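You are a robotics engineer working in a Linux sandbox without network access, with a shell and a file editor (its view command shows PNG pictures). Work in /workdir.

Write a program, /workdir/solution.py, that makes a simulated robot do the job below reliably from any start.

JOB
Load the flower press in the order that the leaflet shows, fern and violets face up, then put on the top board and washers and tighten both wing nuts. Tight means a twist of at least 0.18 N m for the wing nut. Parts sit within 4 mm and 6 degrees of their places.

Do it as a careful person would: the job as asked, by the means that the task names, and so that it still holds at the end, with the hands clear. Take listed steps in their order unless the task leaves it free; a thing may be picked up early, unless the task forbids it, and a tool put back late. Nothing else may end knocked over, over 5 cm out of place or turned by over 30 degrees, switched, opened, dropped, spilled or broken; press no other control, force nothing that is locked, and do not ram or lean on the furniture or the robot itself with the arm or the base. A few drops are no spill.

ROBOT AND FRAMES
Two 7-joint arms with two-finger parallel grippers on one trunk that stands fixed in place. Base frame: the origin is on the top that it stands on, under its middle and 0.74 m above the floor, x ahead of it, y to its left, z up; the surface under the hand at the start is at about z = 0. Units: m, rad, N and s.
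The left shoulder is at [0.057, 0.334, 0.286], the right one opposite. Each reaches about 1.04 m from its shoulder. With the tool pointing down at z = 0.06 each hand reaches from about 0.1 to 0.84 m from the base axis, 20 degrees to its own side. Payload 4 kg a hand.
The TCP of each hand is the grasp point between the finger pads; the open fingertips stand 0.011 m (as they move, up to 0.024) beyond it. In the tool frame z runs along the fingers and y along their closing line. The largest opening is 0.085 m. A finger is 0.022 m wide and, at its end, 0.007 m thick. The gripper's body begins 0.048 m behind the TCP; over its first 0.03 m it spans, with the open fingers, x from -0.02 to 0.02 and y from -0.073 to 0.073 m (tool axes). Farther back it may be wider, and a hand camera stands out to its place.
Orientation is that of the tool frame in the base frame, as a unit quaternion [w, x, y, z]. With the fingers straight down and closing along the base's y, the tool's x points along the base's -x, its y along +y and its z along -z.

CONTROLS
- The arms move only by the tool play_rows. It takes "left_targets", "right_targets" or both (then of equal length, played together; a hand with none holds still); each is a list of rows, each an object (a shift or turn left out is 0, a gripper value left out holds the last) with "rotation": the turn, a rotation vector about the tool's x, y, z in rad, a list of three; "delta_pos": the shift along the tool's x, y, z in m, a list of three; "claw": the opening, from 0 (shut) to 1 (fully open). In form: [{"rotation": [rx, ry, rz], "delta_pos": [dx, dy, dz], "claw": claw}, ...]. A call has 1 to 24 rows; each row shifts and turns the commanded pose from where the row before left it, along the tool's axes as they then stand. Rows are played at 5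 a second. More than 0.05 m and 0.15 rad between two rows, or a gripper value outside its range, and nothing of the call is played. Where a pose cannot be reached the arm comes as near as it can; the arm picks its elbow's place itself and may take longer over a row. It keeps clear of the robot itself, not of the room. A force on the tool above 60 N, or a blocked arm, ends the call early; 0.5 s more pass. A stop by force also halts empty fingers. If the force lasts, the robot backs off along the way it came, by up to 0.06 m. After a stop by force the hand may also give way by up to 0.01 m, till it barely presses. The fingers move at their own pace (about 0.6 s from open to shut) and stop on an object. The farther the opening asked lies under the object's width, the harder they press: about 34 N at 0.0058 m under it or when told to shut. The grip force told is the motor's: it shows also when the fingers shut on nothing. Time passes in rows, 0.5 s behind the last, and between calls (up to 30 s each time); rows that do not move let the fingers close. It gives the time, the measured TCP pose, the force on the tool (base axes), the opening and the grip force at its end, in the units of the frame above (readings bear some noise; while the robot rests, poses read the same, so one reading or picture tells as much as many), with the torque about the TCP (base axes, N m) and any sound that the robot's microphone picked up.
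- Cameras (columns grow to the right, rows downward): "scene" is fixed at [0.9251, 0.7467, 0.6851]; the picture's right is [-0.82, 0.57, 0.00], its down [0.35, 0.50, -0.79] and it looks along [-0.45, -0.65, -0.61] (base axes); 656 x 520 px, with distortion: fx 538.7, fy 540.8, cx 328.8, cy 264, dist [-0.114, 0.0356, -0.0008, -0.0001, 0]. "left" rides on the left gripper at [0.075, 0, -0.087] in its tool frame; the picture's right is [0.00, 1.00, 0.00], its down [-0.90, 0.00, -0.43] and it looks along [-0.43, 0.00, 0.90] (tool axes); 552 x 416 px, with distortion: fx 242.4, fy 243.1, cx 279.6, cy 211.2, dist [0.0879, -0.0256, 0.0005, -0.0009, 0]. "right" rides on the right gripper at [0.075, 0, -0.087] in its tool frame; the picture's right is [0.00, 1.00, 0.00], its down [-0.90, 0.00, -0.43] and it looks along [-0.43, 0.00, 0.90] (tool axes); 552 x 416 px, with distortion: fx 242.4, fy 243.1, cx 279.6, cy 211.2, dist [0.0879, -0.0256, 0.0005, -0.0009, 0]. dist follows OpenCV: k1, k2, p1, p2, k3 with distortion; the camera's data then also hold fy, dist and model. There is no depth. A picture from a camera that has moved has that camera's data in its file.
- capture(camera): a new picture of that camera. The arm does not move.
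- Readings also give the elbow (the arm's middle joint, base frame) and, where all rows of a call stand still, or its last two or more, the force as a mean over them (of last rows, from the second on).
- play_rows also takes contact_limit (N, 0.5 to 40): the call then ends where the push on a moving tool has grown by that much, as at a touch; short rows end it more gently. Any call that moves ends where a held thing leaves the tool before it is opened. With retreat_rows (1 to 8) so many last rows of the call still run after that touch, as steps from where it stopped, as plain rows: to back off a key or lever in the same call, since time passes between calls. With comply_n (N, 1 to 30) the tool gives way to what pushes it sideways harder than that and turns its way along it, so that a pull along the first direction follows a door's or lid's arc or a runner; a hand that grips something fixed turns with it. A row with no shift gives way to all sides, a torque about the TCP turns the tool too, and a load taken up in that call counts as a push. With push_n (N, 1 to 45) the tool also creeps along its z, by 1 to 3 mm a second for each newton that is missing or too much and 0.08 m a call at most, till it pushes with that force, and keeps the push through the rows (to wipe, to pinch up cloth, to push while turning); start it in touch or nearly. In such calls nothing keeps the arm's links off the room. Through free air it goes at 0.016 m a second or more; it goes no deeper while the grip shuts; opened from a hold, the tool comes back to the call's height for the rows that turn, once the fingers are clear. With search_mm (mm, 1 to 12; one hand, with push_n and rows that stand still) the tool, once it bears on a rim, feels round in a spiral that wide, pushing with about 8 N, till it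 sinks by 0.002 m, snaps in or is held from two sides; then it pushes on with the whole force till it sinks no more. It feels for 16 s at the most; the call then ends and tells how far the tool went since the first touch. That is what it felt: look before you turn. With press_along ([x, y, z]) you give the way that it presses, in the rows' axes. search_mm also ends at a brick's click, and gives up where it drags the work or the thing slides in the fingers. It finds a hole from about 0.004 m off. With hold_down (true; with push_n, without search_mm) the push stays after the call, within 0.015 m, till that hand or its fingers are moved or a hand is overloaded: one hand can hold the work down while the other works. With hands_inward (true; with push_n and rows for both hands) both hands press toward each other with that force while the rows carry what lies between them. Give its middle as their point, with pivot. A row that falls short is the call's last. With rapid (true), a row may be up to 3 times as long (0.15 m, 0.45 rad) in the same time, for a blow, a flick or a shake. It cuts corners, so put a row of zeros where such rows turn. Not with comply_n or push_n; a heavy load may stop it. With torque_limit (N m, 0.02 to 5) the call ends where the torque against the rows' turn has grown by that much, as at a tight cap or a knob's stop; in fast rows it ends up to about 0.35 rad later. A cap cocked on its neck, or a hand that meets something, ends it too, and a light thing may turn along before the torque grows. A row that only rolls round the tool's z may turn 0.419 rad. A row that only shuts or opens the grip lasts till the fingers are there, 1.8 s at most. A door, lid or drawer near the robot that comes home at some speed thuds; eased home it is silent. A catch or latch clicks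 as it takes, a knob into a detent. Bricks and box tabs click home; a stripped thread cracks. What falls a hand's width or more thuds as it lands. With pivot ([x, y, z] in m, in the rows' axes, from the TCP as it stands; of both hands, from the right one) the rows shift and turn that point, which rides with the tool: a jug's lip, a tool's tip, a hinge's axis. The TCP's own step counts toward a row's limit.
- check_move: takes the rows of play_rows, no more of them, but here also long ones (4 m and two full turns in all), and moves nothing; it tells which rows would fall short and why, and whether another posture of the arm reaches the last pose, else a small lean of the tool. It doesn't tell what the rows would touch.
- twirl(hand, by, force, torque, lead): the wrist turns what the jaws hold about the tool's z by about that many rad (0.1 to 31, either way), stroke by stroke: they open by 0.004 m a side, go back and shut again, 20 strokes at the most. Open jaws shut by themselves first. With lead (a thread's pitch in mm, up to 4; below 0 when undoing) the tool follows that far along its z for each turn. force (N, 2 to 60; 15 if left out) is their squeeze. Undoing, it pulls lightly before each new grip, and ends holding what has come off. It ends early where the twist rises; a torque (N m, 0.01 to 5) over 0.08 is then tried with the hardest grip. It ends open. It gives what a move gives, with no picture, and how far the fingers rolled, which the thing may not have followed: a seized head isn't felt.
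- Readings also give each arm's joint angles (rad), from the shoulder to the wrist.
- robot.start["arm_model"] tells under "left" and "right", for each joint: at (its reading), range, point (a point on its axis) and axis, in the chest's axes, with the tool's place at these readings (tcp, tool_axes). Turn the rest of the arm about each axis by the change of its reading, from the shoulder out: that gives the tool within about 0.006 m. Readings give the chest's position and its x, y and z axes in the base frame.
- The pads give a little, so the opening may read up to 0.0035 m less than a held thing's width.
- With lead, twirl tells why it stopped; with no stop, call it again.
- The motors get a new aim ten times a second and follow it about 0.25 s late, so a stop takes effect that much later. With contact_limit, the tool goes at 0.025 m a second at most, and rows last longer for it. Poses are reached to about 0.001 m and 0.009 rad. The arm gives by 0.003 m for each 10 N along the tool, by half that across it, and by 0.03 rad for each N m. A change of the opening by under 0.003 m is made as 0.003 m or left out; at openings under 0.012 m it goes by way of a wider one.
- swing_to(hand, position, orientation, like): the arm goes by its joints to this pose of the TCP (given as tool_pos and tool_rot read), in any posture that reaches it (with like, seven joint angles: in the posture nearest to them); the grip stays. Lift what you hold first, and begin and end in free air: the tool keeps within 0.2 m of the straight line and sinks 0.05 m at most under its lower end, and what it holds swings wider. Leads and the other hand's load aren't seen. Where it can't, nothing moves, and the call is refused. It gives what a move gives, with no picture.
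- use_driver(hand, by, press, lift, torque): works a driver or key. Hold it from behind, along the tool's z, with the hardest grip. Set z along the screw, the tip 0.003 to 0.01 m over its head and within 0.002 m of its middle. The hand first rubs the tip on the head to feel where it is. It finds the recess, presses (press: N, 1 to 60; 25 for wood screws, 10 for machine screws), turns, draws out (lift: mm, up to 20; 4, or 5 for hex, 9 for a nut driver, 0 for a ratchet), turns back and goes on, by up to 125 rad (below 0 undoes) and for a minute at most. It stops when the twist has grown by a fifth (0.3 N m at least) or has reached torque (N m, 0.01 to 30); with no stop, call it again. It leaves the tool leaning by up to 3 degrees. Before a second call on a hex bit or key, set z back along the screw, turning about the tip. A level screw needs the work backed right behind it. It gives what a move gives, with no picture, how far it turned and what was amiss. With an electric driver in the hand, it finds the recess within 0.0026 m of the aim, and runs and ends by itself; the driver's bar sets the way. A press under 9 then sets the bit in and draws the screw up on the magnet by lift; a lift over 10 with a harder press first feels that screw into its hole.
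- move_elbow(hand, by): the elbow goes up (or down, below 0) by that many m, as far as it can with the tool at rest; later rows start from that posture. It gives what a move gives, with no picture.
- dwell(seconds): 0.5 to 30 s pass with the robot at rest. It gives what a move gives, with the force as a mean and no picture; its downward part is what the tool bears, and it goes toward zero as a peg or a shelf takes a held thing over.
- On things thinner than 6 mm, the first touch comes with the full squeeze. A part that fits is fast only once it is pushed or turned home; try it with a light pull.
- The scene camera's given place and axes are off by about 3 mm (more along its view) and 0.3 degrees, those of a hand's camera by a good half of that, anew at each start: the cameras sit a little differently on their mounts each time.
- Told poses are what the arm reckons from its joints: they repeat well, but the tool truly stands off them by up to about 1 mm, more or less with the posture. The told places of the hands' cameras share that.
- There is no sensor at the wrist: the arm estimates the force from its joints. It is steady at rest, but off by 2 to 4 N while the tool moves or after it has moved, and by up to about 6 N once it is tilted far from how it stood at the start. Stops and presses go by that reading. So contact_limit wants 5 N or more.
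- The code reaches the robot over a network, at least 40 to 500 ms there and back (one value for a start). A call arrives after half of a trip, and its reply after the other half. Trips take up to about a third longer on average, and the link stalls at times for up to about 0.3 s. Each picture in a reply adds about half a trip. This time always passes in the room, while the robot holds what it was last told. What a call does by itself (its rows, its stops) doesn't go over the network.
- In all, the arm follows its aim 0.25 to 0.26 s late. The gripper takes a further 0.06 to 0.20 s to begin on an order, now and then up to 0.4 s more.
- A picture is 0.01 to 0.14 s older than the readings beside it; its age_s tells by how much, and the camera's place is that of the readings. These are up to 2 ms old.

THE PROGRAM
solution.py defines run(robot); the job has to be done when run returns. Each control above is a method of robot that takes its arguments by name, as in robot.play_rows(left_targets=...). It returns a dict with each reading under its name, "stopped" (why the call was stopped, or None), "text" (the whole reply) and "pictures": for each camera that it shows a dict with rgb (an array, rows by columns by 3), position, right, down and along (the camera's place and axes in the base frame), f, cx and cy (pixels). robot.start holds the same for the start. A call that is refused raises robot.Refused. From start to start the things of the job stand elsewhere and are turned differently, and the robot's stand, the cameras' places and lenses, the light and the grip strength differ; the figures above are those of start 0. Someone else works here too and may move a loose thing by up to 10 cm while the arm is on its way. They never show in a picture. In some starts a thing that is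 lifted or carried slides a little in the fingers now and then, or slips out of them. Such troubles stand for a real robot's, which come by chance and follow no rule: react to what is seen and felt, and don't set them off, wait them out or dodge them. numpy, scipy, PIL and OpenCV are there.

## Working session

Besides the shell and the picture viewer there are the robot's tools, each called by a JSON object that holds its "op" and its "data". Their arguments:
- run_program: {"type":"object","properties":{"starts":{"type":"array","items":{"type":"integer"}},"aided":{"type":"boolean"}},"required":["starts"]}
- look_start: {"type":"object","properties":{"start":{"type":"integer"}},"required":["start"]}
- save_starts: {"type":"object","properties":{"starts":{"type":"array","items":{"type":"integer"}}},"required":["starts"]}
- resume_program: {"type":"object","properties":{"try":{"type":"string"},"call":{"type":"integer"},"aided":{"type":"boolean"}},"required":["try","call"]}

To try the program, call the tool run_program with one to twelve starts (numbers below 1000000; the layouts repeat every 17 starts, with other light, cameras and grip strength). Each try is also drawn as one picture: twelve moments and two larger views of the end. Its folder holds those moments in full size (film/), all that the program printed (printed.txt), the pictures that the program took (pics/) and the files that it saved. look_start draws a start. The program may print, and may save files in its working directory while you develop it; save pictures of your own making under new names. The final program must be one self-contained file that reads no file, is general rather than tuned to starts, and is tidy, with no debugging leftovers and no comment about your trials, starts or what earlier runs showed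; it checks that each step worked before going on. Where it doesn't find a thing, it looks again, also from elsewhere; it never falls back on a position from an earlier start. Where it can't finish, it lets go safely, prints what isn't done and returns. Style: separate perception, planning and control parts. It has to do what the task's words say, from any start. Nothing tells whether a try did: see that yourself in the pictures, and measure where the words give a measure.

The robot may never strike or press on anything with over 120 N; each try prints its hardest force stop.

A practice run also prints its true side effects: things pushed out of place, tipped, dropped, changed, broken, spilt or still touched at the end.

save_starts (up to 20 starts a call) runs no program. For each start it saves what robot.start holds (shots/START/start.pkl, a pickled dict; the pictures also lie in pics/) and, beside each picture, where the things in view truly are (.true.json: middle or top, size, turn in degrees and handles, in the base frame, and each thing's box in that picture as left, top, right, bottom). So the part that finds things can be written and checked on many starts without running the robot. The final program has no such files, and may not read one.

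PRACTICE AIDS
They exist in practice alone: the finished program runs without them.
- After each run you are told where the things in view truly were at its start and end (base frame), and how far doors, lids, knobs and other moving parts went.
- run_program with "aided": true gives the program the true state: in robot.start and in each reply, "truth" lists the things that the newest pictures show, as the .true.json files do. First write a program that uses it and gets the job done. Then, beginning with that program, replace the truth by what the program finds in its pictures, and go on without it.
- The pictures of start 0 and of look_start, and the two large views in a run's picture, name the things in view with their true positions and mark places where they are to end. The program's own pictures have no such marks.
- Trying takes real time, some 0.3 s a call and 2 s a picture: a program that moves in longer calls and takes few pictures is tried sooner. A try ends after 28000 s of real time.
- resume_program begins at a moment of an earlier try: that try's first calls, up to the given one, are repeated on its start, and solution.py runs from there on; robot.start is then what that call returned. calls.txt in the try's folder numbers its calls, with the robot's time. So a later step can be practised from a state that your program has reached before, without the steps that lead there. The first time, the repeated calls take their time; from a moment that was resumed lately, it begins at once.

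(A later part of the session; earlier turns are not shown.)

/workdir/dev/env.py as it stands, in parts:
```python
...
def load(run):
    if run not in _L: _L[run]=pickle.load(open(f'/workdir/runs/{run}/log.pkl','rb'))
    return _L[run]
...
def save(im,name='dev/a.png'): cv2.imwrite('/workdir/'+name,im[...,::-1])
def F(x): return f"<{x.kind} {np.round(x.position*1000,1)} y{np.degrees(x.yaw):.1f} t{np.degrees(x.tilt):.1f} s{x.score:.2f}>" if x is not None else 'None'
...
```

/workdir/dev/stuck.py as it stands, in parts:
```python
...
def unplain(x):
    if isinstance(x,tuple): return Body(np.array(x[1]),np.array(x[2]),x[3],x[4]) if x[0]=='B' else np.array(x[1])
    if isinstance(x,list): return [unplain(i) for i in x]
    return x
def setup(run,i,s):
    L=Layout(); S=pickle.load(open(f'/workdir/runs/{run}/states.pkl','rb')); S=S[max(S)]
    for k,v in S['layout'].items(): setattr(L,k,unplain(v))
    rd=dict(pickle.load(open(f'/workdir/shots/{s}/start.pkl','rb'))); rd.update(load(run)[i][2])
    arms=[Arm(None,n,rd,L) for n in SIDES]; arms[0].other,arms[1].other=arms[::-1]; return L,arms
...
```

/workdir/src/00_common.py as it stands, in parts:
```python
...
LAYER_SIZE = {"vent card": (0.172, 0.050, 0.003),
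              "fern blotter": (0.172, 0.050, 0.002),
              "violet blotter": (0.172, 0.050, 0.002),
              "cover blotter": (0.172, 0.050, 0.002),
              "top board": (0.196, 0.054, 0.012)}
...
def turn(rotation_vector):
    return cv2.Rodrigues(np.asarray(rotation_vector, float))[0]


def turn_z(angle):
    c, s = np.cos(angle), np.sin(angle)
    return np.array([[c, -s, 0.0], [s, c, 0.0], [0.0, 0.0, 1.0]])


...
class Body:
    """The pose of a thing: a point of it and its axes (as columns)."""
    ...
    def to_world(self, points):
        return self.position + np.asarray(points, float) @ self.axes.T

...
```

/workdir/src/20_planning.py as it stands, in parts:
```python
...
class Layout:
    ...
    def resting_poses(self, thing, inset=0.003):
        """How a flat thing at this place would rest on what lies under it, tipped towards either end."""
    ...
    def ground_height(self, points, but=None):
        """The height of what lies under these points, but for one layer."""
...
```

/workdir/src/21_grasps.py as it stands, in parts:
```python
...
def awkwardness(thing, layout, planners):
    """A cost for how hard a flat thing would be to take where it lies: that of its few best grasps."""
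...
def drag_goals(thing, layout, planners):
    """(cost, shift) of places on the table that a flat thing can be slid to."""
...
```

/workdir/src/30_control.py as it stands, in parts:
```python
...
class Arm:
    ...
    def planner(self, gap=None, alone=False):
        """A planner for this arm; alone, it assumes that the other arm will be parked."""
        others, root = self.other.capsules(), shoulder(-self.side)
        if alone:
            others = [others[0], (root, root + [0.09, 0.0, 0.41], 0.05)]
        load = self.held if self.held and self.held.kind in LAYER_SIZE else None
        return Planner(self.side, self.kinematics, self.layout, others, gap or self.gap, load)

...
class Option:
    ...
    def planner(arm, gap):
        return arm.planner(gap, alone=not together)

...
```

```bash
cd /workdir && cat src/41_skills.py
```

```text
# ======================================================================================
# The job: taking things and putting them on the press
# ======================================================================================

HOVER = 0.005                           # between the studs' tips and what is about to go over them
PUSHING_GAP = 0.012                     # the fingers pass a stud, but not the washer on it
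PINCH_TURNS = np.radians([9, -9, 18, -18, 4.5, -4.5, 13.5, -13.5, 22.5])
PROBES = [(0, 0), (0, 0), (1.3, 0), (-1.3, 0), (0, 1.1), (0, -1.1), (2.5, 0), (-2.5, 0)]    # mm, in tool axes


class Hands:
    """The skills: each one looks before it acts and raises Trouble when it does not work out."""

    def __init__(self, arms, layout, scout):
        self.arms, self.layout, self.scout = arms, layout, scout
        self.pushes = []                # (place, direction) of the pushes and drags that have been tried

    def lift(self, arm, thing, grasp):
        arm.close_on(grasp, thing)
        arm.go(raised(arm.command, 0.02), raised(arm.command, max(0.05, TRAVEL_HEIGHT - arm.command[2])))

    def take_layer(self, layer):
        """Takes the layer that is thought to lie there. Returns the arm, or None if the layer is on the stack."""
        layout, examined = self.layout, False
        plain = layer in layout.layers
        for _ in range(6):
            layout.layers[:] = [other for other in layout.layers if other is not layer]
            if not plain and not examined:
                layer, examined = self.scout.examine_layer(layer), True
                if layout.note_if_seated(layer):
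                    return None
            options = [Option(arm, [raised(grasp.pose, 0.085)], [grasp.pose], grasp.cost, grasp.opening)
                       for grasp in layer_grasps(layer, layout) for arm in self.arms]
            if examined and not any(feasible(ranked(options))):
                self.work_free(layer)
                plain = examined = False
                continue
            arm = begin(ranked(options)).arm
            view = arm.look()
            seen = recognise_box([view], layout.leaflet, layer, LYING + [0, 0, 0.004 * (not examined), 0, 0, 0])
            if examined and not (seen or has_its_colour(view, layer)):
                raise NotThere(f"the {layer.kind} is not where it was")
            layer, plain = seen or layer, seen and seen.score > 0.8
            if not (plain or examined):
                continue
            face_down = layer.kind in ("fern blotter", "violet blotter") and not shows_its_print(view, layer)
            for grasp in sorted(layer_grasps(layer, layout), key=lambda grasp: grasp.cost):
                if (alike(raised(grasp.pose, 0.085), arm.command, 0.025, 0.12)
                        and arm.planner(grasp.opening).allows(grasp.pose, at_work=True)):
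                    self.lift(arm, layer, grasp)
                    if face_down:
                        self.put_aside(self.hand_over(arm))
                        raise Trouble(f"the {layer.kind} lay face down and had to be turned over")
                    return arm
        raise Trouble(f"the {layer.kind} cannot be taken as it lies")

    def first_looks(self, spot):
        looks = [np.array([*(middle_of(spot) + 0.015 * UP), yaw, pitch, 0])
                 for yaw in ALL_YAWS for pitch in (0, 0.35, -0.35, 0.7)]
        return [Option(arm, pair, cost=40 * abs(look[4]) + 2 * rank, gap=0.065)
                for look in looks for arm in self.arms for rank, pair in enumerate(look_pairs(look))]

    def take_brass(self, spot, kind):
        """Takes the washer or nut that is thought to lie there. Returns the arm, or None if it is on a stud."""
        part, options = spot, self.first_looks(spot)
        for looks in range(7):
            option = begin(ranked(options))
            arm, part = option.arm, self.measure_brass(option.arm, part, option.free[1])
            if part.kind != kind:
                raise NotThere(f"this is no {kind}")
            if self.layout.note_if_seated(part):
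                self.scout.brass.remove(part)
                return None
            options, at_hand = [], []
            for grasp in brass_grasps(part, self.layout):
                work, pairs = [grasp.pose, raised(grasp.pose, 0.03)], look_pairs(grasp.pose)
                options += [Option(hand, pair, work, grasp.cost + 2 * rank, 0.065)
                            for hand in self.arms for rank, pair in enumerate(pairs)]
                if alike(pairs[0][1], arm.command, 0.03, 0.2):
                    at_hand.append(Option(arm, [], work, grasp.cost - 15 * (1 + looks), grasp.opening, grasp))
            best = next(feasible(ranked(options + at_hand)), None)
            if best in at_hand:
                self.scout.brass.remove(part)
                if kind == "washer" and abs(part.position[2] - PEG_COLLAR) < 0.004:
                    self.layout.pegs.append(part.position + 0.004 * UP)
                (self.pinch_washer if best.detail.feel else self.lift)(arm, part, best.detail)
                return arm
            if best is None:
                self.work_free(part)
                options = self.first_looks(part)
        raise Trouble(f"the {kind} cannot be taken as it lies")

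    def pinch_washer(self, arm, washer, grasp):
        """Takes a washer off level ground. Its rim gives a hold only here and there, so the hand tries round it."""
        with suppress(BadGrip):
            return self.lift(arm, washer, grasp)
        for turned in PINCH_TURNS:
            arm.set_gap(0.05)
            patch = Patch(arm.look().behind(*self.layout.fitted_spaces()), middle_of(washer))
            washer = refine_brass([patch], washer, np.array([0.006, 0.006, 0, 0, 0, 0]))
            if washer.score < 0.6:
                break
            again = [other for other in washer_grasps(washer, self.layout, [grasp.pose[3] - washer.yaw + turned])
                     if arm.planner(other.opening).can_work(arm.command, arm.joints, [other.pose])]
            if again:
                with suppress(BadGrip):
                    return self.lift(arm, washer, min(again, key=lambda other: other.cost))
        raise Trouble("the washer does not stay between the fingertips")

    def work_free(self, thing):
        """Brings a thing that the fingers cannot get at to where they can: a nut is pushed, a flat thing is slid."""
        def repeats(start, end):
            return sum(np.linalg.norm(start[:3] - place) < 0.012 and unit(end[:3] - start[:3]) @ way > 0.9
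                       for place, way in self.pushes)

        if thing.kind == "wing nut":
            ways, act, gap = sweeps(thing, self.layout), Arm.sweep, SWEEP_GAP
        else:
            planners = [arm.planner(0.06, alone=True) for arm in self.arms]
            ways, act, gap = drags(thing, self.layout, planners), Arm.drag, DRAG_GAP
        option = begin(ranked([Option(arm, [raised(start, 0.06)], [start, end, raised(end, 0.07)],
                                      cost + 150 * repeats(start, end), gap)
                               for cost, start, end in ways for arm in self.arms]))
        start, end = option.work[:2]
        self.pushes.append((start[:3], unit(end[:3] - start[:3])))
        act(option.arm, start, end)
        thing.position = thing.position + 0.7 * (end - start)[:3]

    def measure_brass(self, arm, guess, second_pose):
        """Looks at a brass part from here and from a second pose, and notes what it is and how it lies."""
        known = self.scout.brass
        known.remove(guess)
        expected = middle_of(guess)
        views = [arm.look()]
        spots = [spot for spot in self.scout.brass_spots(views[0], min(expected[2], BASE_SIZE[2]))
                 if spot.score > 0.2 and apart(spot, guess) < 0.13 and all(apart(spot, part) > 0.012 for part in known)]
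        if spots:
            found = middle_of(min(spots, key=lambda spot: apart(spot, guess)))
            follow = shifted(second_pose, found - expected)
            if np.linalg.norm(found - expected) > 0.012 and arm.planner().allows(follow):
                second_pose = follow
            arm.go(second_pose)
            views = [view.behind(*self.layout.fitted_spaces()) for view in (views[0], arm.look())]
            part = self.layout.settled(fit_brass(views, found), views[1].eye)
            if part.score > 0.6:
                known.append(part)
                return part
        raise NotThere("no brass part lies where one was expected")

    def hand_over(self, giver):
        """Passes a nut or a layer to the other hand, which takes it the right way up. Returns that arm."""
        taker, kind, options = giver.other, giver.held.kind, []
        meetings, width = (layer_meetings, LAYER_SIZE[kind][1]) if kind in LAYER_SIZE else (nut_meetings, NUT_SPAN)
        for cost, offered, pose in meetings(giver.held, giver.side):
            taking = next(ranked([Option(taker, [backed(pose, 0.07)], [pose], gap=width + 0.014)]), None)
            if taking:
                options.append(Option(giver, [offered, backed(offered, 0.07)], cost=cost, detail=taking))
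        option = begin(ranked(options))
        hold = giver.held.carried_by(tool_frame(option.free[0])).seen_from(tool_frame(option.detail.work[0]))
        begin(iter([option.detail]), together=True)
        self.watch_held(giver)
        thing = giver.held.carried_by(giver.frame)
        taker.take_over(pose_for(hold, thing), width)
        if kind in LAYER_SIZE:
            taker.hold(thing.moved(-LAYER_SIZE[kind][2] * UP, [np.pi, 0, 0]), 0.0)
        else:
            taker.hold(thing, WING_TIP_HEIGHT)
        giver.let_go(0.008)
        giver.go(backed(giver.command, 0.07))
        return taker

    def watch_held(self, arm):
        """Looks at what the hand holds and follows a slide. Returns the view, and how far the thing had slid."""
        view, before = arm.look(), arm.held
        guess = before.carried_by(view.tool)
        if before.kind in LAYER_SIZE:
            thing = fit_box([view], guess, HELD)
            found = thing.score > 0.45
        else:
            washers = [corners_of(self.layout.seat("washer", self.layout.stack_top, end)) for end in (0, 1)]
            thing = follow_brass(view.behind(*washers * (before.kind == "wing nut")), guess)
            found = thing.score > 0.5
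        if not (found and arm.grips):
            raise BadGrip(f"the {before.kind} does not sit in the fingers as it should")
        arm.held = thing.seen_from(view.tool)
        return view.behind(corners_of(thing)), np.linalg.norm(corners_of(thing) - corners_of(guess), axis=1).max()

    def pose_over(self, arm, underside, end, turned):
        return pose_for(arm.held, self.layout.seat(arm.held.kind, underside, end, turned))

    def carry_to_press(self, arm, final_height, end):
        """Measures the press and brings what the hand holds above it. Returns the turn that it will go on with.

        A washer is kept level on the way, as it works out of a pinch by the pads' corners when it is tilted.
        """
        for _ in range(3):
            press, options = self.layout.press, []
            for turned in np.pi / 2 * np.arange(4):
                hover, down = (self.pose_over(arm, height, end, turned) for height in (STUD_TOP + HOVER, final_height))
                if abs(wrap(hover[3] - press.yaw, np.pi)) < np.pi / 4:
                    outward = end is not None and heading(hover[3]) @ (hover[:3] - press.position) < 0
                    pitch = hover[4] * (arm.held.kind == "washer")
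                    lookouts = cross_lookouts(press) if end is None else [press_lookout(press, hover[3], pitch)]
                    options += [Option(arm, [lookout, raised(hover, 0.025)], [hover, down],
                                       10 * outward + 6 * (rank > 1), detail=turned)
                                for rank, lookout in enumerate(lookouts)]
            turned = begin(ranked(options)).detail
            if self.scout.measure_press(self.watch_held(arm)[0]):
                arm.travel(self.pose_over(arm, STUD_TOP + HOVER + 0.025, end, turned))
                return turned
            if self.layout.press is press:
                break
        raise Trouble("the press is not where it was")

    def thread_on(self, arm, final_height, end, turned):
        """Lowers what the hand holds over the studs, aiming anew and feeling round if it misses, and lets go."""
        is_brass = end is not None
        for attempt, probe in enumerate(PROBES):
            arm.go(self.pose_over(arm, STUD_TOP + HOVER, end, turned))
            self.watch_held(arm)
            aside = arm.frame.axes @ [*probe, 0] / 1000
            arm.settle(shifted(self.pose_over(arm, STUD_TOP + HOVER, end, turned), aside))
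            goal = shifted(self.pose_over(arm, final_height, end, turned), aside)
            if arm.lower(goal, step=0.003) > 0.002 and is_brass and arm.lower(goal, step=0.003) > 0.005 and attempt > 1:
                arm.feel_round()
            short = arm.pose[2] - goal[2]
            if self.has_gone_on(arm, short):
                arm.let_go()
                arm.go(raised(arm.command, 0.03), raised(arm.command, TRAVEL_HEIGHT - arm.command[2]))
                return
            if is_brass and short > 0.003:
                arm.note_miss()
            arm.rise(0.016 if short < 0.005 else HOVER)
        raise Trouble(f"the {arm.held.kind} does not go over the studs")

    def has_gone_on(self, arm, short):
        """Whether the held thing is over the studs, now that the hand is this much short of its goal."""
        if arm.held.kind in LAYER_SIZE:
            return short < 0.005
        view, slide = self.watch_held(arm)
        if arm.held.kind == "washer":
            return slide < 0.004 and short < 0.005
        return slide < 0.004 and (short < 0.002 or short < 0.007 and stud_in_bore(view, arm.held.carried_by(view.tool)))

    def release_height(self, arm):
        """As low over the stack as the underside of a held thing gets without the fingertips touching."""
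        underside = -LAYER_SIZE[arm.held.kind][2] if arm.held.kind in LAYER_SIZE else 0.0
        overhang = underside - arm.held.to_local(fingertip_points(arm.gap))[:, 2].min()
        return self.layout.stack_top + 0.001 + (0.0 if arm.held.kind == "top board" else max(overhang, 0.0))

    def place_layer(self, arm):
        turned = self.carry_to_press(arm, self.release_height(arm), None)
        self.thread_on(arm, self.release_height(arm), None, turned)

    def place_brass(self, arm, end):
        is_nut = arm.held.kind == "wing nut"
        final_height = STUD_TOP - FREE_RUN - 0.002 if is_nut else self.release_height(arm)
        turned = self.carry_to_press(arm, final_height, end)
        self.scout.pinpoint_stud(self.watch_held(arm)[0], end, is_nut)
        self.thread_on(arm, final_height, end, turned)

    def seen_on_stud(self, views, kind, end):
        """The washer or the nut on a stud, if these views show it there; else None."""
        layout = self.layout
        if kind == "washer":
            guesses = [layout.seat(kind, layout.stack_top, end)]
        else:
            guesses = [layout.seat(kind, height, end, turned) for turned in ALL_YAWS[:12]
                       for height in (STUD_TOP - FREE_RUN - 0.001, layout.stack_top + WASHER_THICKNESS)]
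        patches = [Patch(view, middle_of(guesses[0])) for view in views]
        guess = max(guesses, key=lambda guess: sum(patch.support(guess) for patch in patches))
        part = refine_brass(patches, guess, np.array([0.002, 0.002, 0.002, 0, 0, 0.2 * (kind != "washer")]))
        wings = part.to_world([[(side * out, 0, up) for out, up in (WING_OUTLINE[2:5] * 0.9)] for side in (1, -1)])
        has_wings = kind == "washer" or patches[0].evidence_at(wings).mean(axis=1).min() > -0.2
        return part if part.score > 0.45 and has_wings and apart(part, guess) < 0.006 else None

    def is_on_stud(self, arm, view, kind, end):
        """Whether this arm's view shows such a part on the stud. A washer that has caught on it is pushed down."""
        part, seat = self.seen_on_stud([view], kind, end), self.layout.seat(kind, self.layout.stack_top, end)
        if part and kind == "washer" and part.position[2] > seat.position[2] + 0.0035:
            tips = seat.position + (0.003 + fingertip_depth(PUSHING_GAP)) * UP
            poses = [np.array([*tips, yaw, 0, 0]) for yaw in ALL_YAWS]
            option = begin(ranked([Option(arm, [raised(pose, 0.04)], [pose], gap=PUSHING_GAP) for pose in poses]))
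            arm.straddle(Grasp(option.work[0], PUSHING_GAP, PUSHING_GAP))
            arm.rise(0.04)
        return bool(part)

    def put_aside(self, arm):
        """Sets what the hand holds down on a rack; a nut upright, or so that the next grasp can do that."""
        with suppress(BadGrip):
            self.watch_held(arm)
        others = [part.position for part in self.scout.brass]
        ways = (nut_set_downs(arm.held, arm.gap, self.layout, others) if arm.held.kind == "wing nut"
                else flat_set_downs(arm.held, self.layout, others))
        option = begin(ranked([Option(arm, [raised(pose, 0.06)], [pose], cost) for cost, pose in ways]))
        self.set_down(arm, option.work[0])

    def set_down(self, arm, pose):
        arm.go(raised(pose, 0.02))
        arm.lower(raised(pose, -0.001), step=0.002)
        thing = arm.held.carried_by(arm.frame)
        (self.layout.layers if thing.kind in LAYER_SIZE else self.scout.brass).append(thing)
        arm.let_go()
        arm.go(raised(arm.command, 0.03), raised(arm.command, 0.07))

    def stop_options(self, holder, end):
        press, stud = self.layout.press, studs_of(self.layout.press)[end]
        poses = stop_poses(self.layout, stud)
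        planner = Planner(holder.side, holder.kinematics, Layout(), turning_sweep(holder.other.side, stud), STOP_GAP)
        return [Option(holder, [press_lookout(press, press.yaw + turned), raised(pose, 0.06)], [pose],
                       20 * abs(pose[4]) + 1500 * max(0.0, 0.04 - room), STOP_GAP)
                for pose, room in zip(poses, planner.clearance(poses, at_work=True)) if room > 0
                for turned in (0, np.pi)]

    def steady_press(self, end):
        """Sets one hand's fingers as a stop for the press, clear of the nut at this end. Returns that arm."""
        layout = self.layout
        for _ in range(3):
            option = begin(ranked([option for arm in self.arms for option in self.stop_options(arm, end)]))
            press, holder = layout.press, option.arm
            if self.scout.measure_press(holder.look()):
                stop = tool_frame(option.work[0]).seen_from(press).carried_by(layout.press)
                pose = tool_pose(stop.position, stop.axes)
                holder.travel(raised(pose, 0.06), work=[pose])
                holder.lift_elbow()
                holder.straddle(Grasp(pose, STOP_GAP, STOP_GAP))
                return holder
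        raise Trouble("the press does not stay in its place")

    def measure_nut_on_stud(self, worker, end):
        above = studs_of(self.layout.press)[end] + 0.02 * UP
        options = [Option(worker, pair, cost=6 * rank, gap=0.06) for yaw in ALL_YAWS[::2]
                   for rank, pair in enumerate(look_pairs(np.array([*above, yaw, 0, 0])))]
        second_pose = begin(ranked(options, together=True), together=True).free[1]
        views = [worker.look()]
        worker.go(second_pose)
        nut = self.seen_on_stud(views + [worker.look()], "wing nut", end)
        if nut is None:
            raise NotThere("the wing nut is not on its stud")
        return nut

    def tighten_nut(self, worker, end):
        nut = self.measure_nut_on_stud(worker, end)
        strokes = nut_strokes(nut, self.layout.stack_top + WASHER_THICKNESS, worker.side)
        option = begin(ranked([Option(worker, [raised(first, 0.04)], stroke, cost, NUT_GAP, first)
                               for cost, first, stroke in strokes], together=True), together=True)
        worker.straddle(Grasp(option.detail, 2 * HUB_RADIUS, NUT_GAP))
        worker.turn_tight(option.detail[3] - option.work[-1][3] - FEELING_TURN)
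        worker.let_go(NUT_GAP - worker.gap)
        worker.command = worker.pose
        with suppress(Trouble):
            worker.rise(0.06)
            worker.park()
```

```bash
cd /workdir && cat src/40_scout.py src/42_job.py
```

```text
# ======================================================================================
# The job: looking for things
# ======================================================================================

STRAYING = 0.11                         # how far beyond the racks a lost thing is looked for
SURVEY_SPOTS = [np.array([x, y, 0.0]) for x in (0.45, 0.2, 0.7) for y in (0.0, 0.32, -0.32)]


class Scout:
    """Moves the cameras to find things, and keeps the layout up to date."""

    def __init__(self, robot, arms, layout):
        self.robot, self.arms, self.layout = robot, arms, layout
        self.brass = []                 # washers and nuts that still lie about

    def view_of(self, target, distance):
        options = [Option(arm, [viewpoint(target, distance, yaw, pitch)], cost=20 * abs(pitch - 0.3))
                   for arm in self.arms for yaw in ALL_YAWS[::2] for pitch in (0.44, 0.2, -0.1)]
        return begin(ranked(options)).arm.look()

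    def overviews(self, near=SURVEY_SPOTS[0]):
        """Yields pictures of the table: the scene camera's, then the hands' from one place after another."""
        for arm in self.arms:
            arm.park()
        yield View(self.robot.capture(camera="scene")["pictures"]["scene"])
        near = near * [1, 1, 0]
        others = [spot for spot in SURVEY_SPOTS if np.linalg.norm(spot - near) > 0.1]
        for spot in [near, *sorted(others, key=lambda spot: np.linalg.norm(spot - near))]:
            with suppress(NoWay):
                yield self.view_of(spot, 0.40 + 0.5 * self.layout.floor)

    def survey(self):
        """Finds the leaflet, the racks, the press and the layers. Returns the layers' order."""
        layout, order = self.layout, None
        kinds = [kind for kind, count in LAYER_COUNT.items() for _ in range(count)]
        for view in self.overviews():
            if order is None:
                leaflet = find_leaflet(view)
                if leaflet.score > 0.65:
                    layout.leaflet, layout.floor = leaflet, 0.0
                    reading, doubt = read_leaflet(view, leaflet, kinds)
                    order = reading if doubt < 3.5 else None
            self.note_boxes(view)
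            if order and layout.press and len(layout.racks) == 2:
                return order
        raise Trouble("the leaflet, the press or a rack is not to be seen")

    def survey_again(self):
        """Looks whether the leaflet or a rack has been moved."""
        layout, view = self.layout, next(self.overviews())
        leaflet = find_leaflet(view)
        if leaflet.score > 0.65 and apart(leaflet, layout.leaflet) > 0.015:
            layout.leaflet = leaflet
        for rack, known in itertools.product(find_racks(view, layout.leaflet), layout.racks):
            if 0.015 < apart(rack, known) < 0.14:
                known.position, known.axes = rack.position, turn_z(same_way_round(rack.yaw, known.yaw))

    def note_boxes(self, view):
        layout = self.layout
        for rack in find_racks(view, layout.leaflet):
            if all(apart(rack, known) > 0.2 for known in layout.racks):
                layout.racks.append(rack)
        if layout.press is None:
            for press in find_boxes(view, layout.leaflet, "press base", BASE_SIZE[2], 3):
                if press.score > 0.68 and not self.rack_under(press):
                    layout.press = fit_box([view], press)
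                    break
        for kind, count in LAYER_COUNT.items():
            for layer in find_boxes(view, layout.leaflet, kind, RAIL_TOP + LAYER_SIZE[kind][2], count + 2):
                known = [other for other in layout.layers if other.kind == kind]
                if (layer.score > 0.5 and self.rack_under(layer) and len(known) < count
                        and all(apart(layer, other) > 0.04 for other in layout.layers)):
                    layer = fit_box([view], layer)
                    layout.layers += [layer] if layer.score > 0.4 else []
        for rack in layout.racks:
            if sum(rack.to_local(layer.position)[0] for layer in layout.layers if self.rack_under(layer) is rack) < 0:
                rack.axes = rack.axes @ turn_z(np.pi)

    def rack_under(self, thing):
        return next((rack for rack in self.layout.racks
                     if (np.abs(rack.to_local(thing.position)[:2]) < np.array(RACK_SIZE[:2]) / 2).all()), None)

    def calibrate(self, arm):
        """Learns how a hand's camera sits, by looking at the press from two opposite sides."""
        for _ in range(3):
            press = self.layout.press
            lookouts = [press_lookout(press, press.yaw + turned) for turned in (0, np.pi)] + cross_lookouts(press)[:2]
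            option = begin(ranked([Option(arm, [a, b], cost=30 * np.cos(a[3] - b[3]))
                                   for a, b in itertools.permutations(lookouts, 2)]))
            views = [arm.look()]
            arm.travel(option.free[1])
            views.append(arm.look())
            spread = LYING + [0, 0, 0.005, 0, 0, 0]
            found = [recognise_box([view], self.layout.leaflet, press, spread) for view in views]
            if all(found) and apart(*found) < 0.012:
                guess = Body.level(*found[1].position[:2], BASE_SIZE[2], found[1].yaw, press.kind)
                arm.mount = fit_mount(views, guess)
                self.layout.press = fit_box(views, guess)
                return
            self.search_press()
        raise Trouble("the press base is not to be seen from close by")

    def search_press(self):
        layout = self.layout
        for view in self.overviews(layout.press.position):
            found = find_boxes(view, layout.leaflet, "press base", BASE_SIZE[2], 3, map(material_of, layout.stack))
            found = [press for press in found if press.score > 0.55 and apart(press, layout.press) < 0.15]
            if found:
                yaw = same_way_round(found[0].yaw, layout.press.yaw)
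                layout.press = Body.level(*found[0].position, yaw, "press base")
                return
        raise Trouble("the press is not to be seen")

    def measure_press(self, view):
        """Updates the press's place from a view from above. Returns whether the view was good for that."""
        layout, before = self.layout, self.layout.press
        closed = "top board" in layout.stack

        def fitted(guess):
            layout.press = Body.level(*guess.position, same_way_round(guess.yaw, before.yaw), before.kind)
            covered = ([layout.space_of("wing nut", end) for end in (0, 1)] if closed
                       else [corners_of(layout.top_of_press)] * bool(layout.stack))
            guess = Body(layout.press.position, layout.press.axes, "closed press" if closed else before.kind)
            press = fit_box([view.behind(*covered)], guess, LYING + [0, 0, 0.0005, 0, 0, 0], 0.006)
            layout.press = Body.level(*press.position[:2], BASE_SIZE[2], press.yaw, before.kind, press.score)
            return press.score > (0.45 if apart(press, before) < 0.002 else 0.6)

        if fitted(before):
            return apart(layout.press, before) < 0.004 or fitted(layout.press)
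        nearby = find_boxes(view, layout.leaflet, before.kind, BASE_SIZE[2], 2, map(material_of, layout.stack))
        if not any(apart(guess, before) < 0.14 and fitted(guess) for guess in nearby):
            layout.press = before
        return False

    def view_press(self):
        press = self.layout.press
        return begin(ranked([Option(arm, [press_lookout(press, press.yaw + turned)], gap=0.07)
                             for arm in self.arms for turned in (0, np.pi)])).arm.look()

    def locate_press(self):
        """Measures the press with an empty hand's camera. Returns the last view."""
        for _ in range(4):
            before, view = self.layout.press, self.view_press()
            if self.measure_press(view):
                return view
            if self.layout.press is before:
                self.search_press()
        raise Trouble("the press is not to be seen from close by")

    def note_stacked(self, view, kind):
        """Adds a layer of this kind to the stack if the view shows it lying flat on top. Returns whether it does."""
        layout, press = self.layout, self.layout.press
        layout.stack.append(kind)
        check = has_its_colour if kind == "top board" else lies_at
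        if self.measure_press(view) and check(view, layout.top_of_press):
            return True
        layout.stack.pop()
        layout.press = press
        return False

    def pinpoint_stud(self, view, end, has_washer):
        """Corrects the closed press's place by a close view of one stud, or of the washer on it."""
        layout = self.layout
        guess = stud = layout.seat("stud", STUD_TOP, end)
        if has_washer:
            guess = layout.seat("washer", layout.stack_top, end)
            patch = Patch(view.behind(corners_of(stud)), middle_of(guess))
        else:
            patch = Patch(view, middle_of(stud), steel_evidence)
        found = refine_brass([patch], guess, np.array([0.001, 0.001, 0, 0, 0, 0]))
        if found.score > 0.4 and apart(found, guess) < 0.0025:
            layout.press.position = layout.press.position + found.position - guess.position
        return found

    def search_layer(self, kind, near):
        """Yields places where a layer of this kind may lie, other than the known ones."""
        layout = self.layout
        tried = [layer for layer in layout.layers if layer.kind == kind]
        for view in self.overviews(near):
            found = [box for top in (0.01, 0.045) for box in find_boxes(view, layout.leaflet, kind, top, 5)]
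            for layer in sorted(found, key=lambda layer: -layer.score):
                offsets = [np.cross(other.position - view.eye, unit(layer.position - view.eye)) for other in tried]
                if (layer.score > 0.45 and layout.overhang(layer.position) < STRAYING
                        and all(np.linalg.norm(offset) > 0.02 for offset in offsets)):
                    tried.append(layer)
                    yield layer

    def examine_layer(self, guess):
        """Measures a layer that may lie anyhow, from two places. Its tilt is better told by what it rests on."""
        options = []
        for yaw in guess.yaw + ALL_YAWS[::3]:
            middle, aside = viewpoint(guess.position + 0.05 * heading(yaw), 0.28, yaw, 0.2), heading(yaw + np.pi / 2)
            options += [Option(arm, [shifted(middle, side * aside) for side in (0.05, -0.05)], gap=MAX_GAP)
                        for arm in self.arms]
        option = begin(ranked(options))
        views = [option.arm.look()]
        option.arm.travel(option.free[1])
        views.append(option.arm.look())
        layer = find_fallen(views, self.layout.leaflet, guess)
        if layer is None:
            raise NotThere(f"no {guess.kind} lies where one was expected")
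        ends = np.outer([0.5, -0.5], [LAYER_SIZE[layer.kind][0], 0, 0])
        poses = [pose for inset in (0.003, 0.011) for pose in self.layout.resting_poses(layer, inset)
                 if np.abs(pose.to_world(ends) - layer.to_world(ends)).max() < 0.005]
        fits = [fit_box(views, pose, reach=0.006) for pose in poses if layer.seen_from(pose).tilt < 0.22]
        return max(fits, key=lambda fit: fit.score, default=layer)

    def brass_spots(self, view, height=0.012):
        """Leads to the loose brass parts that a view shows on the table, on the racks and on the top board."""
        layout, board = self.layout, self.layout.top_of_press
        grounds = ("table", "rack", *LAYER_SIZE)
        view = view.behind(*layout.fitted_spaces())
        spots = [spot for spot in find_brass(view.behind(corners_of(board)), layout.leaflet, height, grounds)
                 if layout.overhang(spot.position) < STRAYING * (spot.score > 0.65) + 0.01]
        if view.tool:
            spots += [spot for spot in find_brass(view, layout.leaflet, layout.stack_top + 0.005, (*grounds, "wood"))
                      if box_distance(spot.position, board, [0.1, 0.032, 0.02]) < 0]
        return spots

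    def note_brass(self, view, dismissed=()):
        """Adds what this view shows to the leads, but for places that are known or have been looked at."""
        self.brass += [spot for spot in self.brass_spots(view)
                       if spot.score > 0.4 and all(apart(spot, known) > 0.02 for known in [*self.brass, *dismissed])]

    def survey_racks(self):
        """Measures the emptied racks from close by and notes the brass parts on and round them."""
        for index, rack in enumerate(self.layout.racks):
            with suppress(NoWay):
                view = self.view_of(rack.to_world([-0.05, 0, 0]), 0.36)
                rack = fit_box([view], rack, reach=0.02)
                if rack.score > 0.4:
                    self.layout.racks[index] = rack
                self.note_brass(view)

    def search_brass(self, kind, near):
        """Yields places where a washer or a wing nut may lie: those on the press first, then the likeliest."""
        def rank(spot):
            on_press = spot.position[2] > BASE_SIZE[2]
            return (spot.kind != kind) - 2 * on_press - spot.score + np.linalg.norm(spot.position - near)

        tried = []
        for view in itertools.chain([None], self.overviews(near)):
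            if view:
                self.note_brass(view, tried)
            for spot in sorted(self.brass, key=rank):
                if spot in self.brass and spot not in tried and (spot.kind == kind or isinstance(spot, Lead)):
                    tried.append(spot)
                    yield spot


# ======================================================================================
# The job: its steps in order
# ======================================================================================

ATTEMPTS = 14


class Job:
    def __init__(self, robot):
        self.layout = Layout(floor=LEAFLET_LENGTH * np.cos(LEAFLET_LEAN) + 0.01)
        readings = dict(robot.start)
        self.arms = [Arm(robot, name, readings, self.layout) for name in SIDES]
        self.arms[0].other, self.arms[1].other = self.arms[::-1]
        self.scout = Scout(robot, self.arms, self.layout)
        self.hands = Hands(self.arms, self.layout, self.scout)
        self.order = None

    def prepare(self, again):
        for arm in self.arms:
            if not again:
                arm.rise(HIGH_TRAVEL - arm.command[2])
        self.order = self.order or self.scout.survey()
        for arm in self.arms:
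            if not arm.mount.any():
                self.scout.calibrate(arm)

    def busy_arm(self):
        return min(self.arms, key=lambda arm: arm.parked)

    def take(self, places, take_at):
        for place in places:
            with suppress(NotThere, NoWay):
                return take_at(place)
        raise Trouble("the next part is nowhere to be seen or out of reach")

    def load_layer(self, again, kind):
        layout, scout, busy = self.layout, self.scout, self.busy_arm()
        known = sorted((layer for layer in layout.layers if layer.kind == kind),
                       key=lambda layer: np.linalg.norm(layer.position - shoulder(busy.side)))
        others = scout.search_layer(kind, busy.command[:3])
        lost = again and len(known) + layout.stack.count(kind) < LAYER_COUNT[kind]
        if again and scout.note_stacked(scout.view_press() if lost else scout.locate_press(), kind):
            return
        places = itertools.chain(others, known) if lost else itertools.chain(known, others)
        arm = self.take(places, self.hands.take_layer)
        if arm:
            self.hands.place_layer(arm)
            if not scout.note_stacked(arm.look(), kind):
                raise Trouble(f"the {kind} does not lie flat on the stack")

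    def take_upright(self, kind, near):
        """Takes a washer, or a wing nut so that it can be held upright. Returns the arm, or None if it is on a stud."""
        hands = self.hands
        for _ in range(4):
            arm = self.take(self.scout.search_brass(kind, near), lambda spot: hands.take_brass(spot, kind))
            if arm and kind == "wing nut" and by_its_foot(arm.held):
                arm = hands.hand_over(arm)
            if arm is None or kind == "washer" or abs(upright_pitch(arm.held)) < 0.4:
                return arm
            hands.put_aside(arm)
            near = self.scout.brass[-1].position
        raise Trouble("the wing nut does not stand up")

    def put_on_stud(self, again, kind):
        layout, hands, near = self.layout, self.hands, self.busy_arm().command[:3]
        if again:
            view, arm = self.scout.locate_press(), self.busy_arm()
            landed = [(kind, end) for end in layout.free_ends(kind) if hands.is_on_stud(arm, view, kind, end)]
            layout.fitted += landed
            if landed:
                return
            self.scout.note_brass(view)
        arm = self.take_upright(kind, near)
        if arm:
            studs = studs_of(layout.press)
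            end = min(layout.free_ends(kind), key=lambda end: np.linalg.norm(studs[end] - shoulder(arm.side)))
            hands.place_brass(arm, end)
            if not hands.is_on_stud(arm, arm.look(), kind, end):
                raise Trouble(f"the {kind} is not on its stud")
            layout.fitted.append((kind, end))

    def tighten(self, again, end):
        layout, hands = self.layout, self.hands
        if again and not hands.seen_on_stud([self.scout.locate_press()], "wing nut", end):
            layout.fitted[:] = [fitted for fitted in layout.fitted if fitted != ("wing nut", end)]
            self.put_on_both("wing nut")
        hands.tighten_nut(hands.steady_press(end).other, end)

    def check_nut(self, again, end):
        """Looks whether a nut that felt tight is down on its washer."""
        self.scout.locate_press()
        nut = self.hands.measure_nut_on_stud(self.busy_arm(), end)
        if nut.position[2] > self.layout.stack_top + WASHER_THICKNESS + 0.004:
            self.tighten(False, end)
            raise Trouble("the wing nut had stuck above its washer")

    def recover(self):
        """Empties the hands and lifts them clear."""
        for arm in sorted(self.arms, key=lambda arm: -arm.command[2]):
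            if not arm.held and arm.grips:
                arm.let_go()
            arm.get_clear()
        for arm in self.arms:
            if arm.held:
                self.hands.put_aside(arm)

    def persist(self, step, *arguments):
        """Does a step, and after a trouble does it again from empty hands."""
        for attempt in range(ATTEMPTS):
            for arm in self.arms:
                arm.attempt = attempt
            try:
                self.recover()
                if attempt % 3 == 2 and self.order:
                    self.scout.survey_again()
                return step(attempt > 0, *arguments)
            except (Trouble, ValueError, cv2.error) as trouble:
                print(f"Trouble: {trouble}.")
        raise Trouble(f"a step failed {ATTEMPTS} times")

    def load_layers(self):
        for kind in self.order:
            self.persist(self.load_layer, kind)

    def put_on_both(self, kind):
        while self.layout.free_ends(kind):
            self.persist(self.put_on_stud, kind)

    def tighten_both(self):
        for step, end in itertools.product((self.tighten, self.check_nut), (0, 1)):
            self.persist(step, end)

    def leave(self):
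        with suppress(Trouble):
            self.recover()
        for arm in self.arms:
            with suppress(Trouble):
                arm.park()

    def do(self):
        stages = [("finding the things", lambda: self.persist(self.prepare)),
                  ("loading the layers and the top board", self.load_layers),
                  ("finding the washers and the wing nuts", self.scout.survey_racks),
                  ("putting on the washers", lambda: self.put_on_both("washer")),
                  ("putting on the wing nuts", lambda: self.put_on_both("wing nut")),
                  ("tightening the wing nuts", self.tighten_both)]
        try:
            while stages:
                stages[0][1]()
                stages.pop(0)
            print("Done: the press is loaded and both wing nuts are tight.")
        except Trouble as trouble:
            print(f"Giving up, as {trouble}. Not done: {', '.join(name for name, _ in stages)}.")
        finally:
            self.leave()


def run(robot):
    Job(robot).do()
```

```bash
cd /workdir && cat /tmp/a.py; cat dev/stuck.py; cat dev/exp12.py dev/exp13.py dev/plan.py; cat dev/mall.sh
```

```text
__name__='x'
exec(open('/workdir/dev/stuck.py').read())
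def setup_at(run,i,s,k=0):
    L,arms=setup(run,i,s); S=pickle.load(open(f'/workdir/runs/{run}/states.pkl','rb')); S=S[sorted(S)[k]]
    for k,v in S['layout'].items(): setattr(L,k,unplain(v))
    L.fitted=[]; return L,arms
def T(x,y,z,yaw,roll,kind): return Body(np.array([x,y,z]),turn_z(np.radians(yaw))@turn([np.radians(roll),0,0]),kind)
for run,i,s,thing in (('040_start12',9,12,T(.4903,-.0754,.0065,3.8,-5.8,'vent card')),('040_start4',9,4,T(.3892,-.0193,.0136,89.9,-27.8,'vent card')),('040_start5',20,5,T(.3576,-.0298,.002,112.2,0,'fern blotter')),('040_start13',9,13,T(.5193,-.0103,.002,45,0,'fern blotter')),
      ('040_start4',9,4,T(.499,-.02,0,0,0,'washer'))):
    L,arms=setup_at(run,i,s,1); t=time.time(); pl=[a.planner(0.06,alone=True) for a in arms]
    ways=drags(thing,L,pl); t1=time.time()-t
    opts=[Option(arm,[raised(a,0.06)],[a,b,raised(b,0.07)],c,DRAG_GAP) for c,a,b in ways for arm in arms]
    o=next(feasible(ranked(opts)),None)
    print(run,F(thing),thing.axes[:,2],'now',round(awkwardness(thing,L,pl)),len(ways),'t',round(t1,1),round(time.time()-t,1),o and (round(o.cost),o.work[0][:3]*1000,np.degrees(o.work[0][3]),(o.work[1]-o.work[0])[:2]*1000))
# rack refinement
for run,s,ids in (('040_start5',5,(19,20)),('040_start5',5,(28,29)),('040_start12',12,(8,9)),('040_start13',13,(8,9)),('040_start4',4,(8,9))):
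    L,arms=setup_at(run,ids[0],s,1); views=[lv(run,i) for i in ids]; TL=layout_of(s)
    for r in L.racks:
        t=min(TL.racks,key=lambda q:apart(q,r)); f=fit_box(views,r,reach=0.015)
        print(run,'before',(r.position-t.position)[:2]*1000,round(np.degrees(wrap(r.yaw-t.yaw,np.pi)),1),'after',(f.position-t.position)[:2]*1000,round(np.degrees(wrap(f.yaw-t.yaw,np.pi)),1),round(f.score,2))
exec(open('/workdir/dev/env.py').read())
def unplain(x):
    if isinstance(x,tuple): return Body(np.array(x[1]),np.array(x[2]),x[3],x[4]) if x[0]=='B' else np.array(x[1])
    if isinstance(x,list): return [unplain(i) for i in x]
    return x
def setup(run,i,s):
    L=Layout(); S=pickle.load(open(f'/workdir/runs/{run}/states.pkl','rb')); S=S[max(S)]
    for k,v in S['layout'].items(): setattr(L,k,unplain(v))
    rd=dict(pickle.load(open(f'/workdir/shots/{s}/start.pkl','rb'))); rd.update(load(run)[i][2])
    arms=[Arm(None,n,rd,L) for n in SIDES]; arms[0].other,arms[1].other=arms[::-1]; return L,arms
if __name__=='__main__':
  for run,i,s in (('036_start5',235,5),('036_start16',35,16)):
    L,(a,b)=setup(run,i,s); bearing=a.side*PARK_BEARING
    place=(shoulder(a.side)+PARK_DISTANCE*heading(bearing))*[1,1,0]+HIGH_TRAVEL*UP
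    pl=a.planner(); print(run,a.command,a.joints,'room',pl.clearance(a.command)*1000,pl.clearance(a.command,False,np.array([a.reading('elbow')]))*1000,'right',b.command)
    for roll in (np.clip(a.roll,2.0,2*np.pi-2),np.pi,a.roll):
        goal=np.array([*place,bearing+a.side*roll,0,0]); print(' ',roll,pl.clearance(goal)*1000,[np.array(w)[:,:4].round(2).tolist() for w,j in itertools.islice(pl.routes(a.command,a.joints,goal),1)])
    _L.clear()

# ---- dev: skip strokes / inject drops at chosen places ----
def which():
    p=np.array(G['job'].scout.robot.start['left_tool_pos']); return min(IDS,key=lambda s:np.linalg.norm(p-IDS[s]))
def inject(h,arm):
    kind=arm.held.kind; spec=PLAN.get(which(),{}).get(kind)
    if not spec or G.get(kind): return
    G[kind]=1; L=h.layout; anchor,a,b,z,dyaw=spec; n=unit(L.leaflet.axes[:,2]*[1,1,0]); here=arm.held.carried_by(arm.frame)
    if anchor=='press':
        yaw=L.press.yaw; side=heading(yaw+np.pi/2); side*=np.sign(side@n+1e-6); spot=L.press.position+a*heading(yaw)+b*side
    else:
        rack=min(L.racks,key=lambda r:apart(r,here)); yaw=rack.yaw; spot=rack.to_world([a,rack.to_local(here.position)[1]+b,0])
    for up in (0,0.015,0.03,0.05):
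        poses=[pose_for(arm.held,Body.level(*spot[:2],z+up,yaw+dyaw+t)) for t in ((0,np.pi) if kind in LAYER_SIZE else ALL_YAWS[::3])]
        with suppress(NoWay):
            o=begin(ranked([Option(arm,[raised(p,0.06)],[p]) for p in poses])); arm.go(o.work[0]); arm.let_go(0.02); arm.rise(0.06); T('INJECTED',kind,spot*1000,z+up)
            raise Trouble('injected drop')
    T('NOT INJECTED',kind)
_pl,_pb,_tt,_mn=Hands.place_layer,Hands.place_brass,Arm.turn_tight,Hands.measure_nut_on_stud
def place_layer(h,arm): inject(h,arm); _pl(h,arm)
def place_brass(h,arm,end): inject(h,arm); _pb(h,arm,end)
Hands.place_layer,Hands.place_brass=place_layer,place_brass
Job.tighten_both=lambda s:None

PLAN={13:{'vent card':('press',0,0.058,0.028,0),'fern blotter':('press',0.03,0.035,0.09,0.0)},
4:{'vent card':('press',0,-0.058,0.028,0),'fern blotter':'turn'},
5:{'vent card':('press',0,0.066,0.02,0),'fern blotter':('press',0,-0.037,0.085,0),'cover blotter':('press',0.0,0.05,0.035,0)},
12:{'vent card':('press',0,0.056,0.028,0),'fern blotter':('press',0,0.036,0.09,0),'cover blotter':('press',0,-0.066,0.02,0)}}
_inject=inject
def inject(h,arm):
    kind=arm.held.kind
    if PLAN.get(which(),{}).get(kind)=='turn':
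        if not G.get(kind):
            G[kind]=1; h.put_aside(h.hand_over(arm)); raise Trouble('injected turn')
    else: _inject(h,arm)
def load_layers(self):
    for kind in self.order[:3]: self.persist(self.load_layer,kind)
    raise Trouble('end of test')
Job.load_layers=load_layers
PLAN={4:{'cover blotter':('press',0,0.066,0.03,0),'washer':('press',0.02,0.05,0.02,0)},
5:{'vent card':('press',0,0.067,0.03,0),'washer':('press',0.05,0.005,0.075,0)},
0:{'fern blotter':('rack',0.13,0,0.06,0.3),'washer':('rack',0.057,0,0.03,0),'wing nut':('press',0.0,0.06,0.04,0)},
16:{'top board':('press',0.02,0.085,0.04,0.1),'washer':('press',0.0,0.0,0.11,0)},
7:{'violet blotter':('press',0.02,0.012,0.085,0.15),'washer':('rack',0.137,0,0.04,0)},
9:{'vent card':('press',0.0,0.0,0.10,0.5),'washer':('rack',-0.02,0,0.10,0)},
12:{'cover blotter':('rack',0.03,0.04,0.08,0.4),'wing nut':('press',0.0,0.0,0.08,0),'washer':('press',0.11,0.0,0.09,0)},
13:{'fern blotter':('press',0.03,0.035,0.09,0.0),'top board':('press',0.01,0.01,0.09,0.1),'washer':('press',0.07,0.008,0.085,0)}}
#!/bin/bash
export OMP_NUM_THREADS=1 OPENBLAS_NUM_THREADS=1
cd /workdir; python3 dev/mock.py "range(0,17,2)" "$1" > /tmp/m0.txt 2>&1 & python3 dev/mock.py "range(1,17,2)" "$1" > /tmp/m1.txt 2>&1; wait; cat /tmp/m0.txt /tmp/m1.txt | sort -n -s | cut -c1-230
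```

```bash
cd /workdir && cat > /tmp/b.py <<'EOF'
__name__='x'
exec(open('/workdir/dev/stuck.py').read())
def setup_at(run,i,s,k=0):
    L,arms=setup(run,i,s); S=pickle.load(open(f'/workdir/runs/{run}/states.pkl','rb')); S=S[sorted(S)[k]]
    for k,v in S['layout'].items(): setattr(L,k,unplain(v))
    L.fitted=[]; return L,arms
def T(x,y,z,yaw,roll,kind): return Body(np.array([x,y,z]),turn_z(np.radians(yaw))@turn([np.radians(roll),0,0]),kind)
ims=[]
for run,i,s,thing in (('040_start12',9,12,T(.4903,-.0754,.0065,3.8,-5.8,'vent card')),('040_start4',9,4,T(.3892,-.0193,.0136,89.9,-27.8,'vent card')),('040_start5',20,5,T(.3576,-.0298,.002,112.2,0,'fern blotter')),('040_start13',9,13,T(.5193,-.0103,.002,45,0,'fern blotter'))):
    L,arms=setup_at(run,i,s,1); pl=[a.planner(0.06,alone=True) for a in arms]
    goals=sorted(drag_goals(thing,L,pl),key=lambda g:g[0])
    print(run,'now',round(awkwardness(thing,L,pl)))
    xs,ys=np.meshgrid(np.linspace(0.25,-0.25,500)+thing.position[0],np.linspace(0.25,-0.25,500)+thing.position[1],indexing='ij')
    H=L.ground_height(np.stack([xs,ys,0*xs],-1)); im=np.repeat((60+H*5000).clip(0,255).astype(np.uint8)[...,None],3,2).copy()
    def px(p): return np.column_stack([250-(p[:,1]-thing.position[1])*1000,250-(p[:,0]-thing.position[0])*1000]).astype(np.int32)
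    def outline(b): l,w,_=LAYER_SIZE[b.kind]; return px(b.to_world([[l/2,w/2,0],[l/2,-w/2,0],[-l/2,-w/2,0],[-l/2,w/2,0]]))
    cv2.polylines(im,[outline(thing)],True,(255,0,0),2)
    for (c,sh),col in zip(goals[:3],((0,255,0),(255,255,0),(0,255,255))):
        m=L.resting_poses(Body(thing.position+sh,thing.axes,thing.kind),0.0)[0]
        print('  ',round(c),(sh[:2]*1000).round(),F(m),m.axes[:,2].round(2)); cv2.polylines(im,[outline(m)],True,col,1)
    ims.append(im)
save(np.vstack([np.hstack(ims[:2]),np.hstack(ims[2:])]))
EOF
python3 /tmp/b.py
```

```text
040_start12 now 400
   113 [20.  1.] <vent card [510.3 -74.1  16. ] y3.8 t15.6 s0.00> [ 0.02 -0.27  0.96]
   127 [35.  2.] <vent card [525.2 -73.1  16. ] y3.8 t15.6 s0.00> [ 0.02 -0.27  0.96]
   141 [55.  4.] <vent card [545.2 -71.8  16. ] y3.8 t15.6 s0.00> [ 0.02 -0.27  0.96]
040_start4 now 400
   60 [-40.  69.] <vent card [349.3  50.1   6. ] y89.9 t2.0 s0.00> [-0.   -0.03  1.  ]
   111 [-20.   0.] <vent card [369.2 -19.3   3. ] y89.9 t0.0 s0.00> [0. 0. 1.]
   111 [ -0. -20.] <vent card [389.2 -39.3  13. ] y89.9 t21.8 s0.00> [-0.37  0.    0.93]
040_start5 now 400
   113 [-8. 19.] <fern blotter [350.  -11.3  12. ] y112.2 t21.8 s0.00> [-0.34 -0.14  0.93]
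   126 [-13.  32.] <fern blotter [344.4   2.6  12. ] y112.2 t21.8 s0.00> [-0.34 -0.14  0.93]
   140 [-21.  51.] <fern blotter [336.8  21.1  12. ] y112.2 t21.8 s0.00> [-0.34 -0.14  0.93]
040_start13 now 400
   24 [ 14. -14.] <fern blotter [533.4 -24.4   5. ] y45.0 t2.0 s0.00> [-0.02 -0.02  1.  ]
   33 [ 25. -25.] <fern blotter [544. -35.   5.] y45.0 t2.0 s0.00> [-0.02 -0.02  1.  ]
   108 [ -0. -20.] <fern blotter [519.3 -30.3   2. ] y45.0 t0.0 s0.00> [0. 0. 1.]
```

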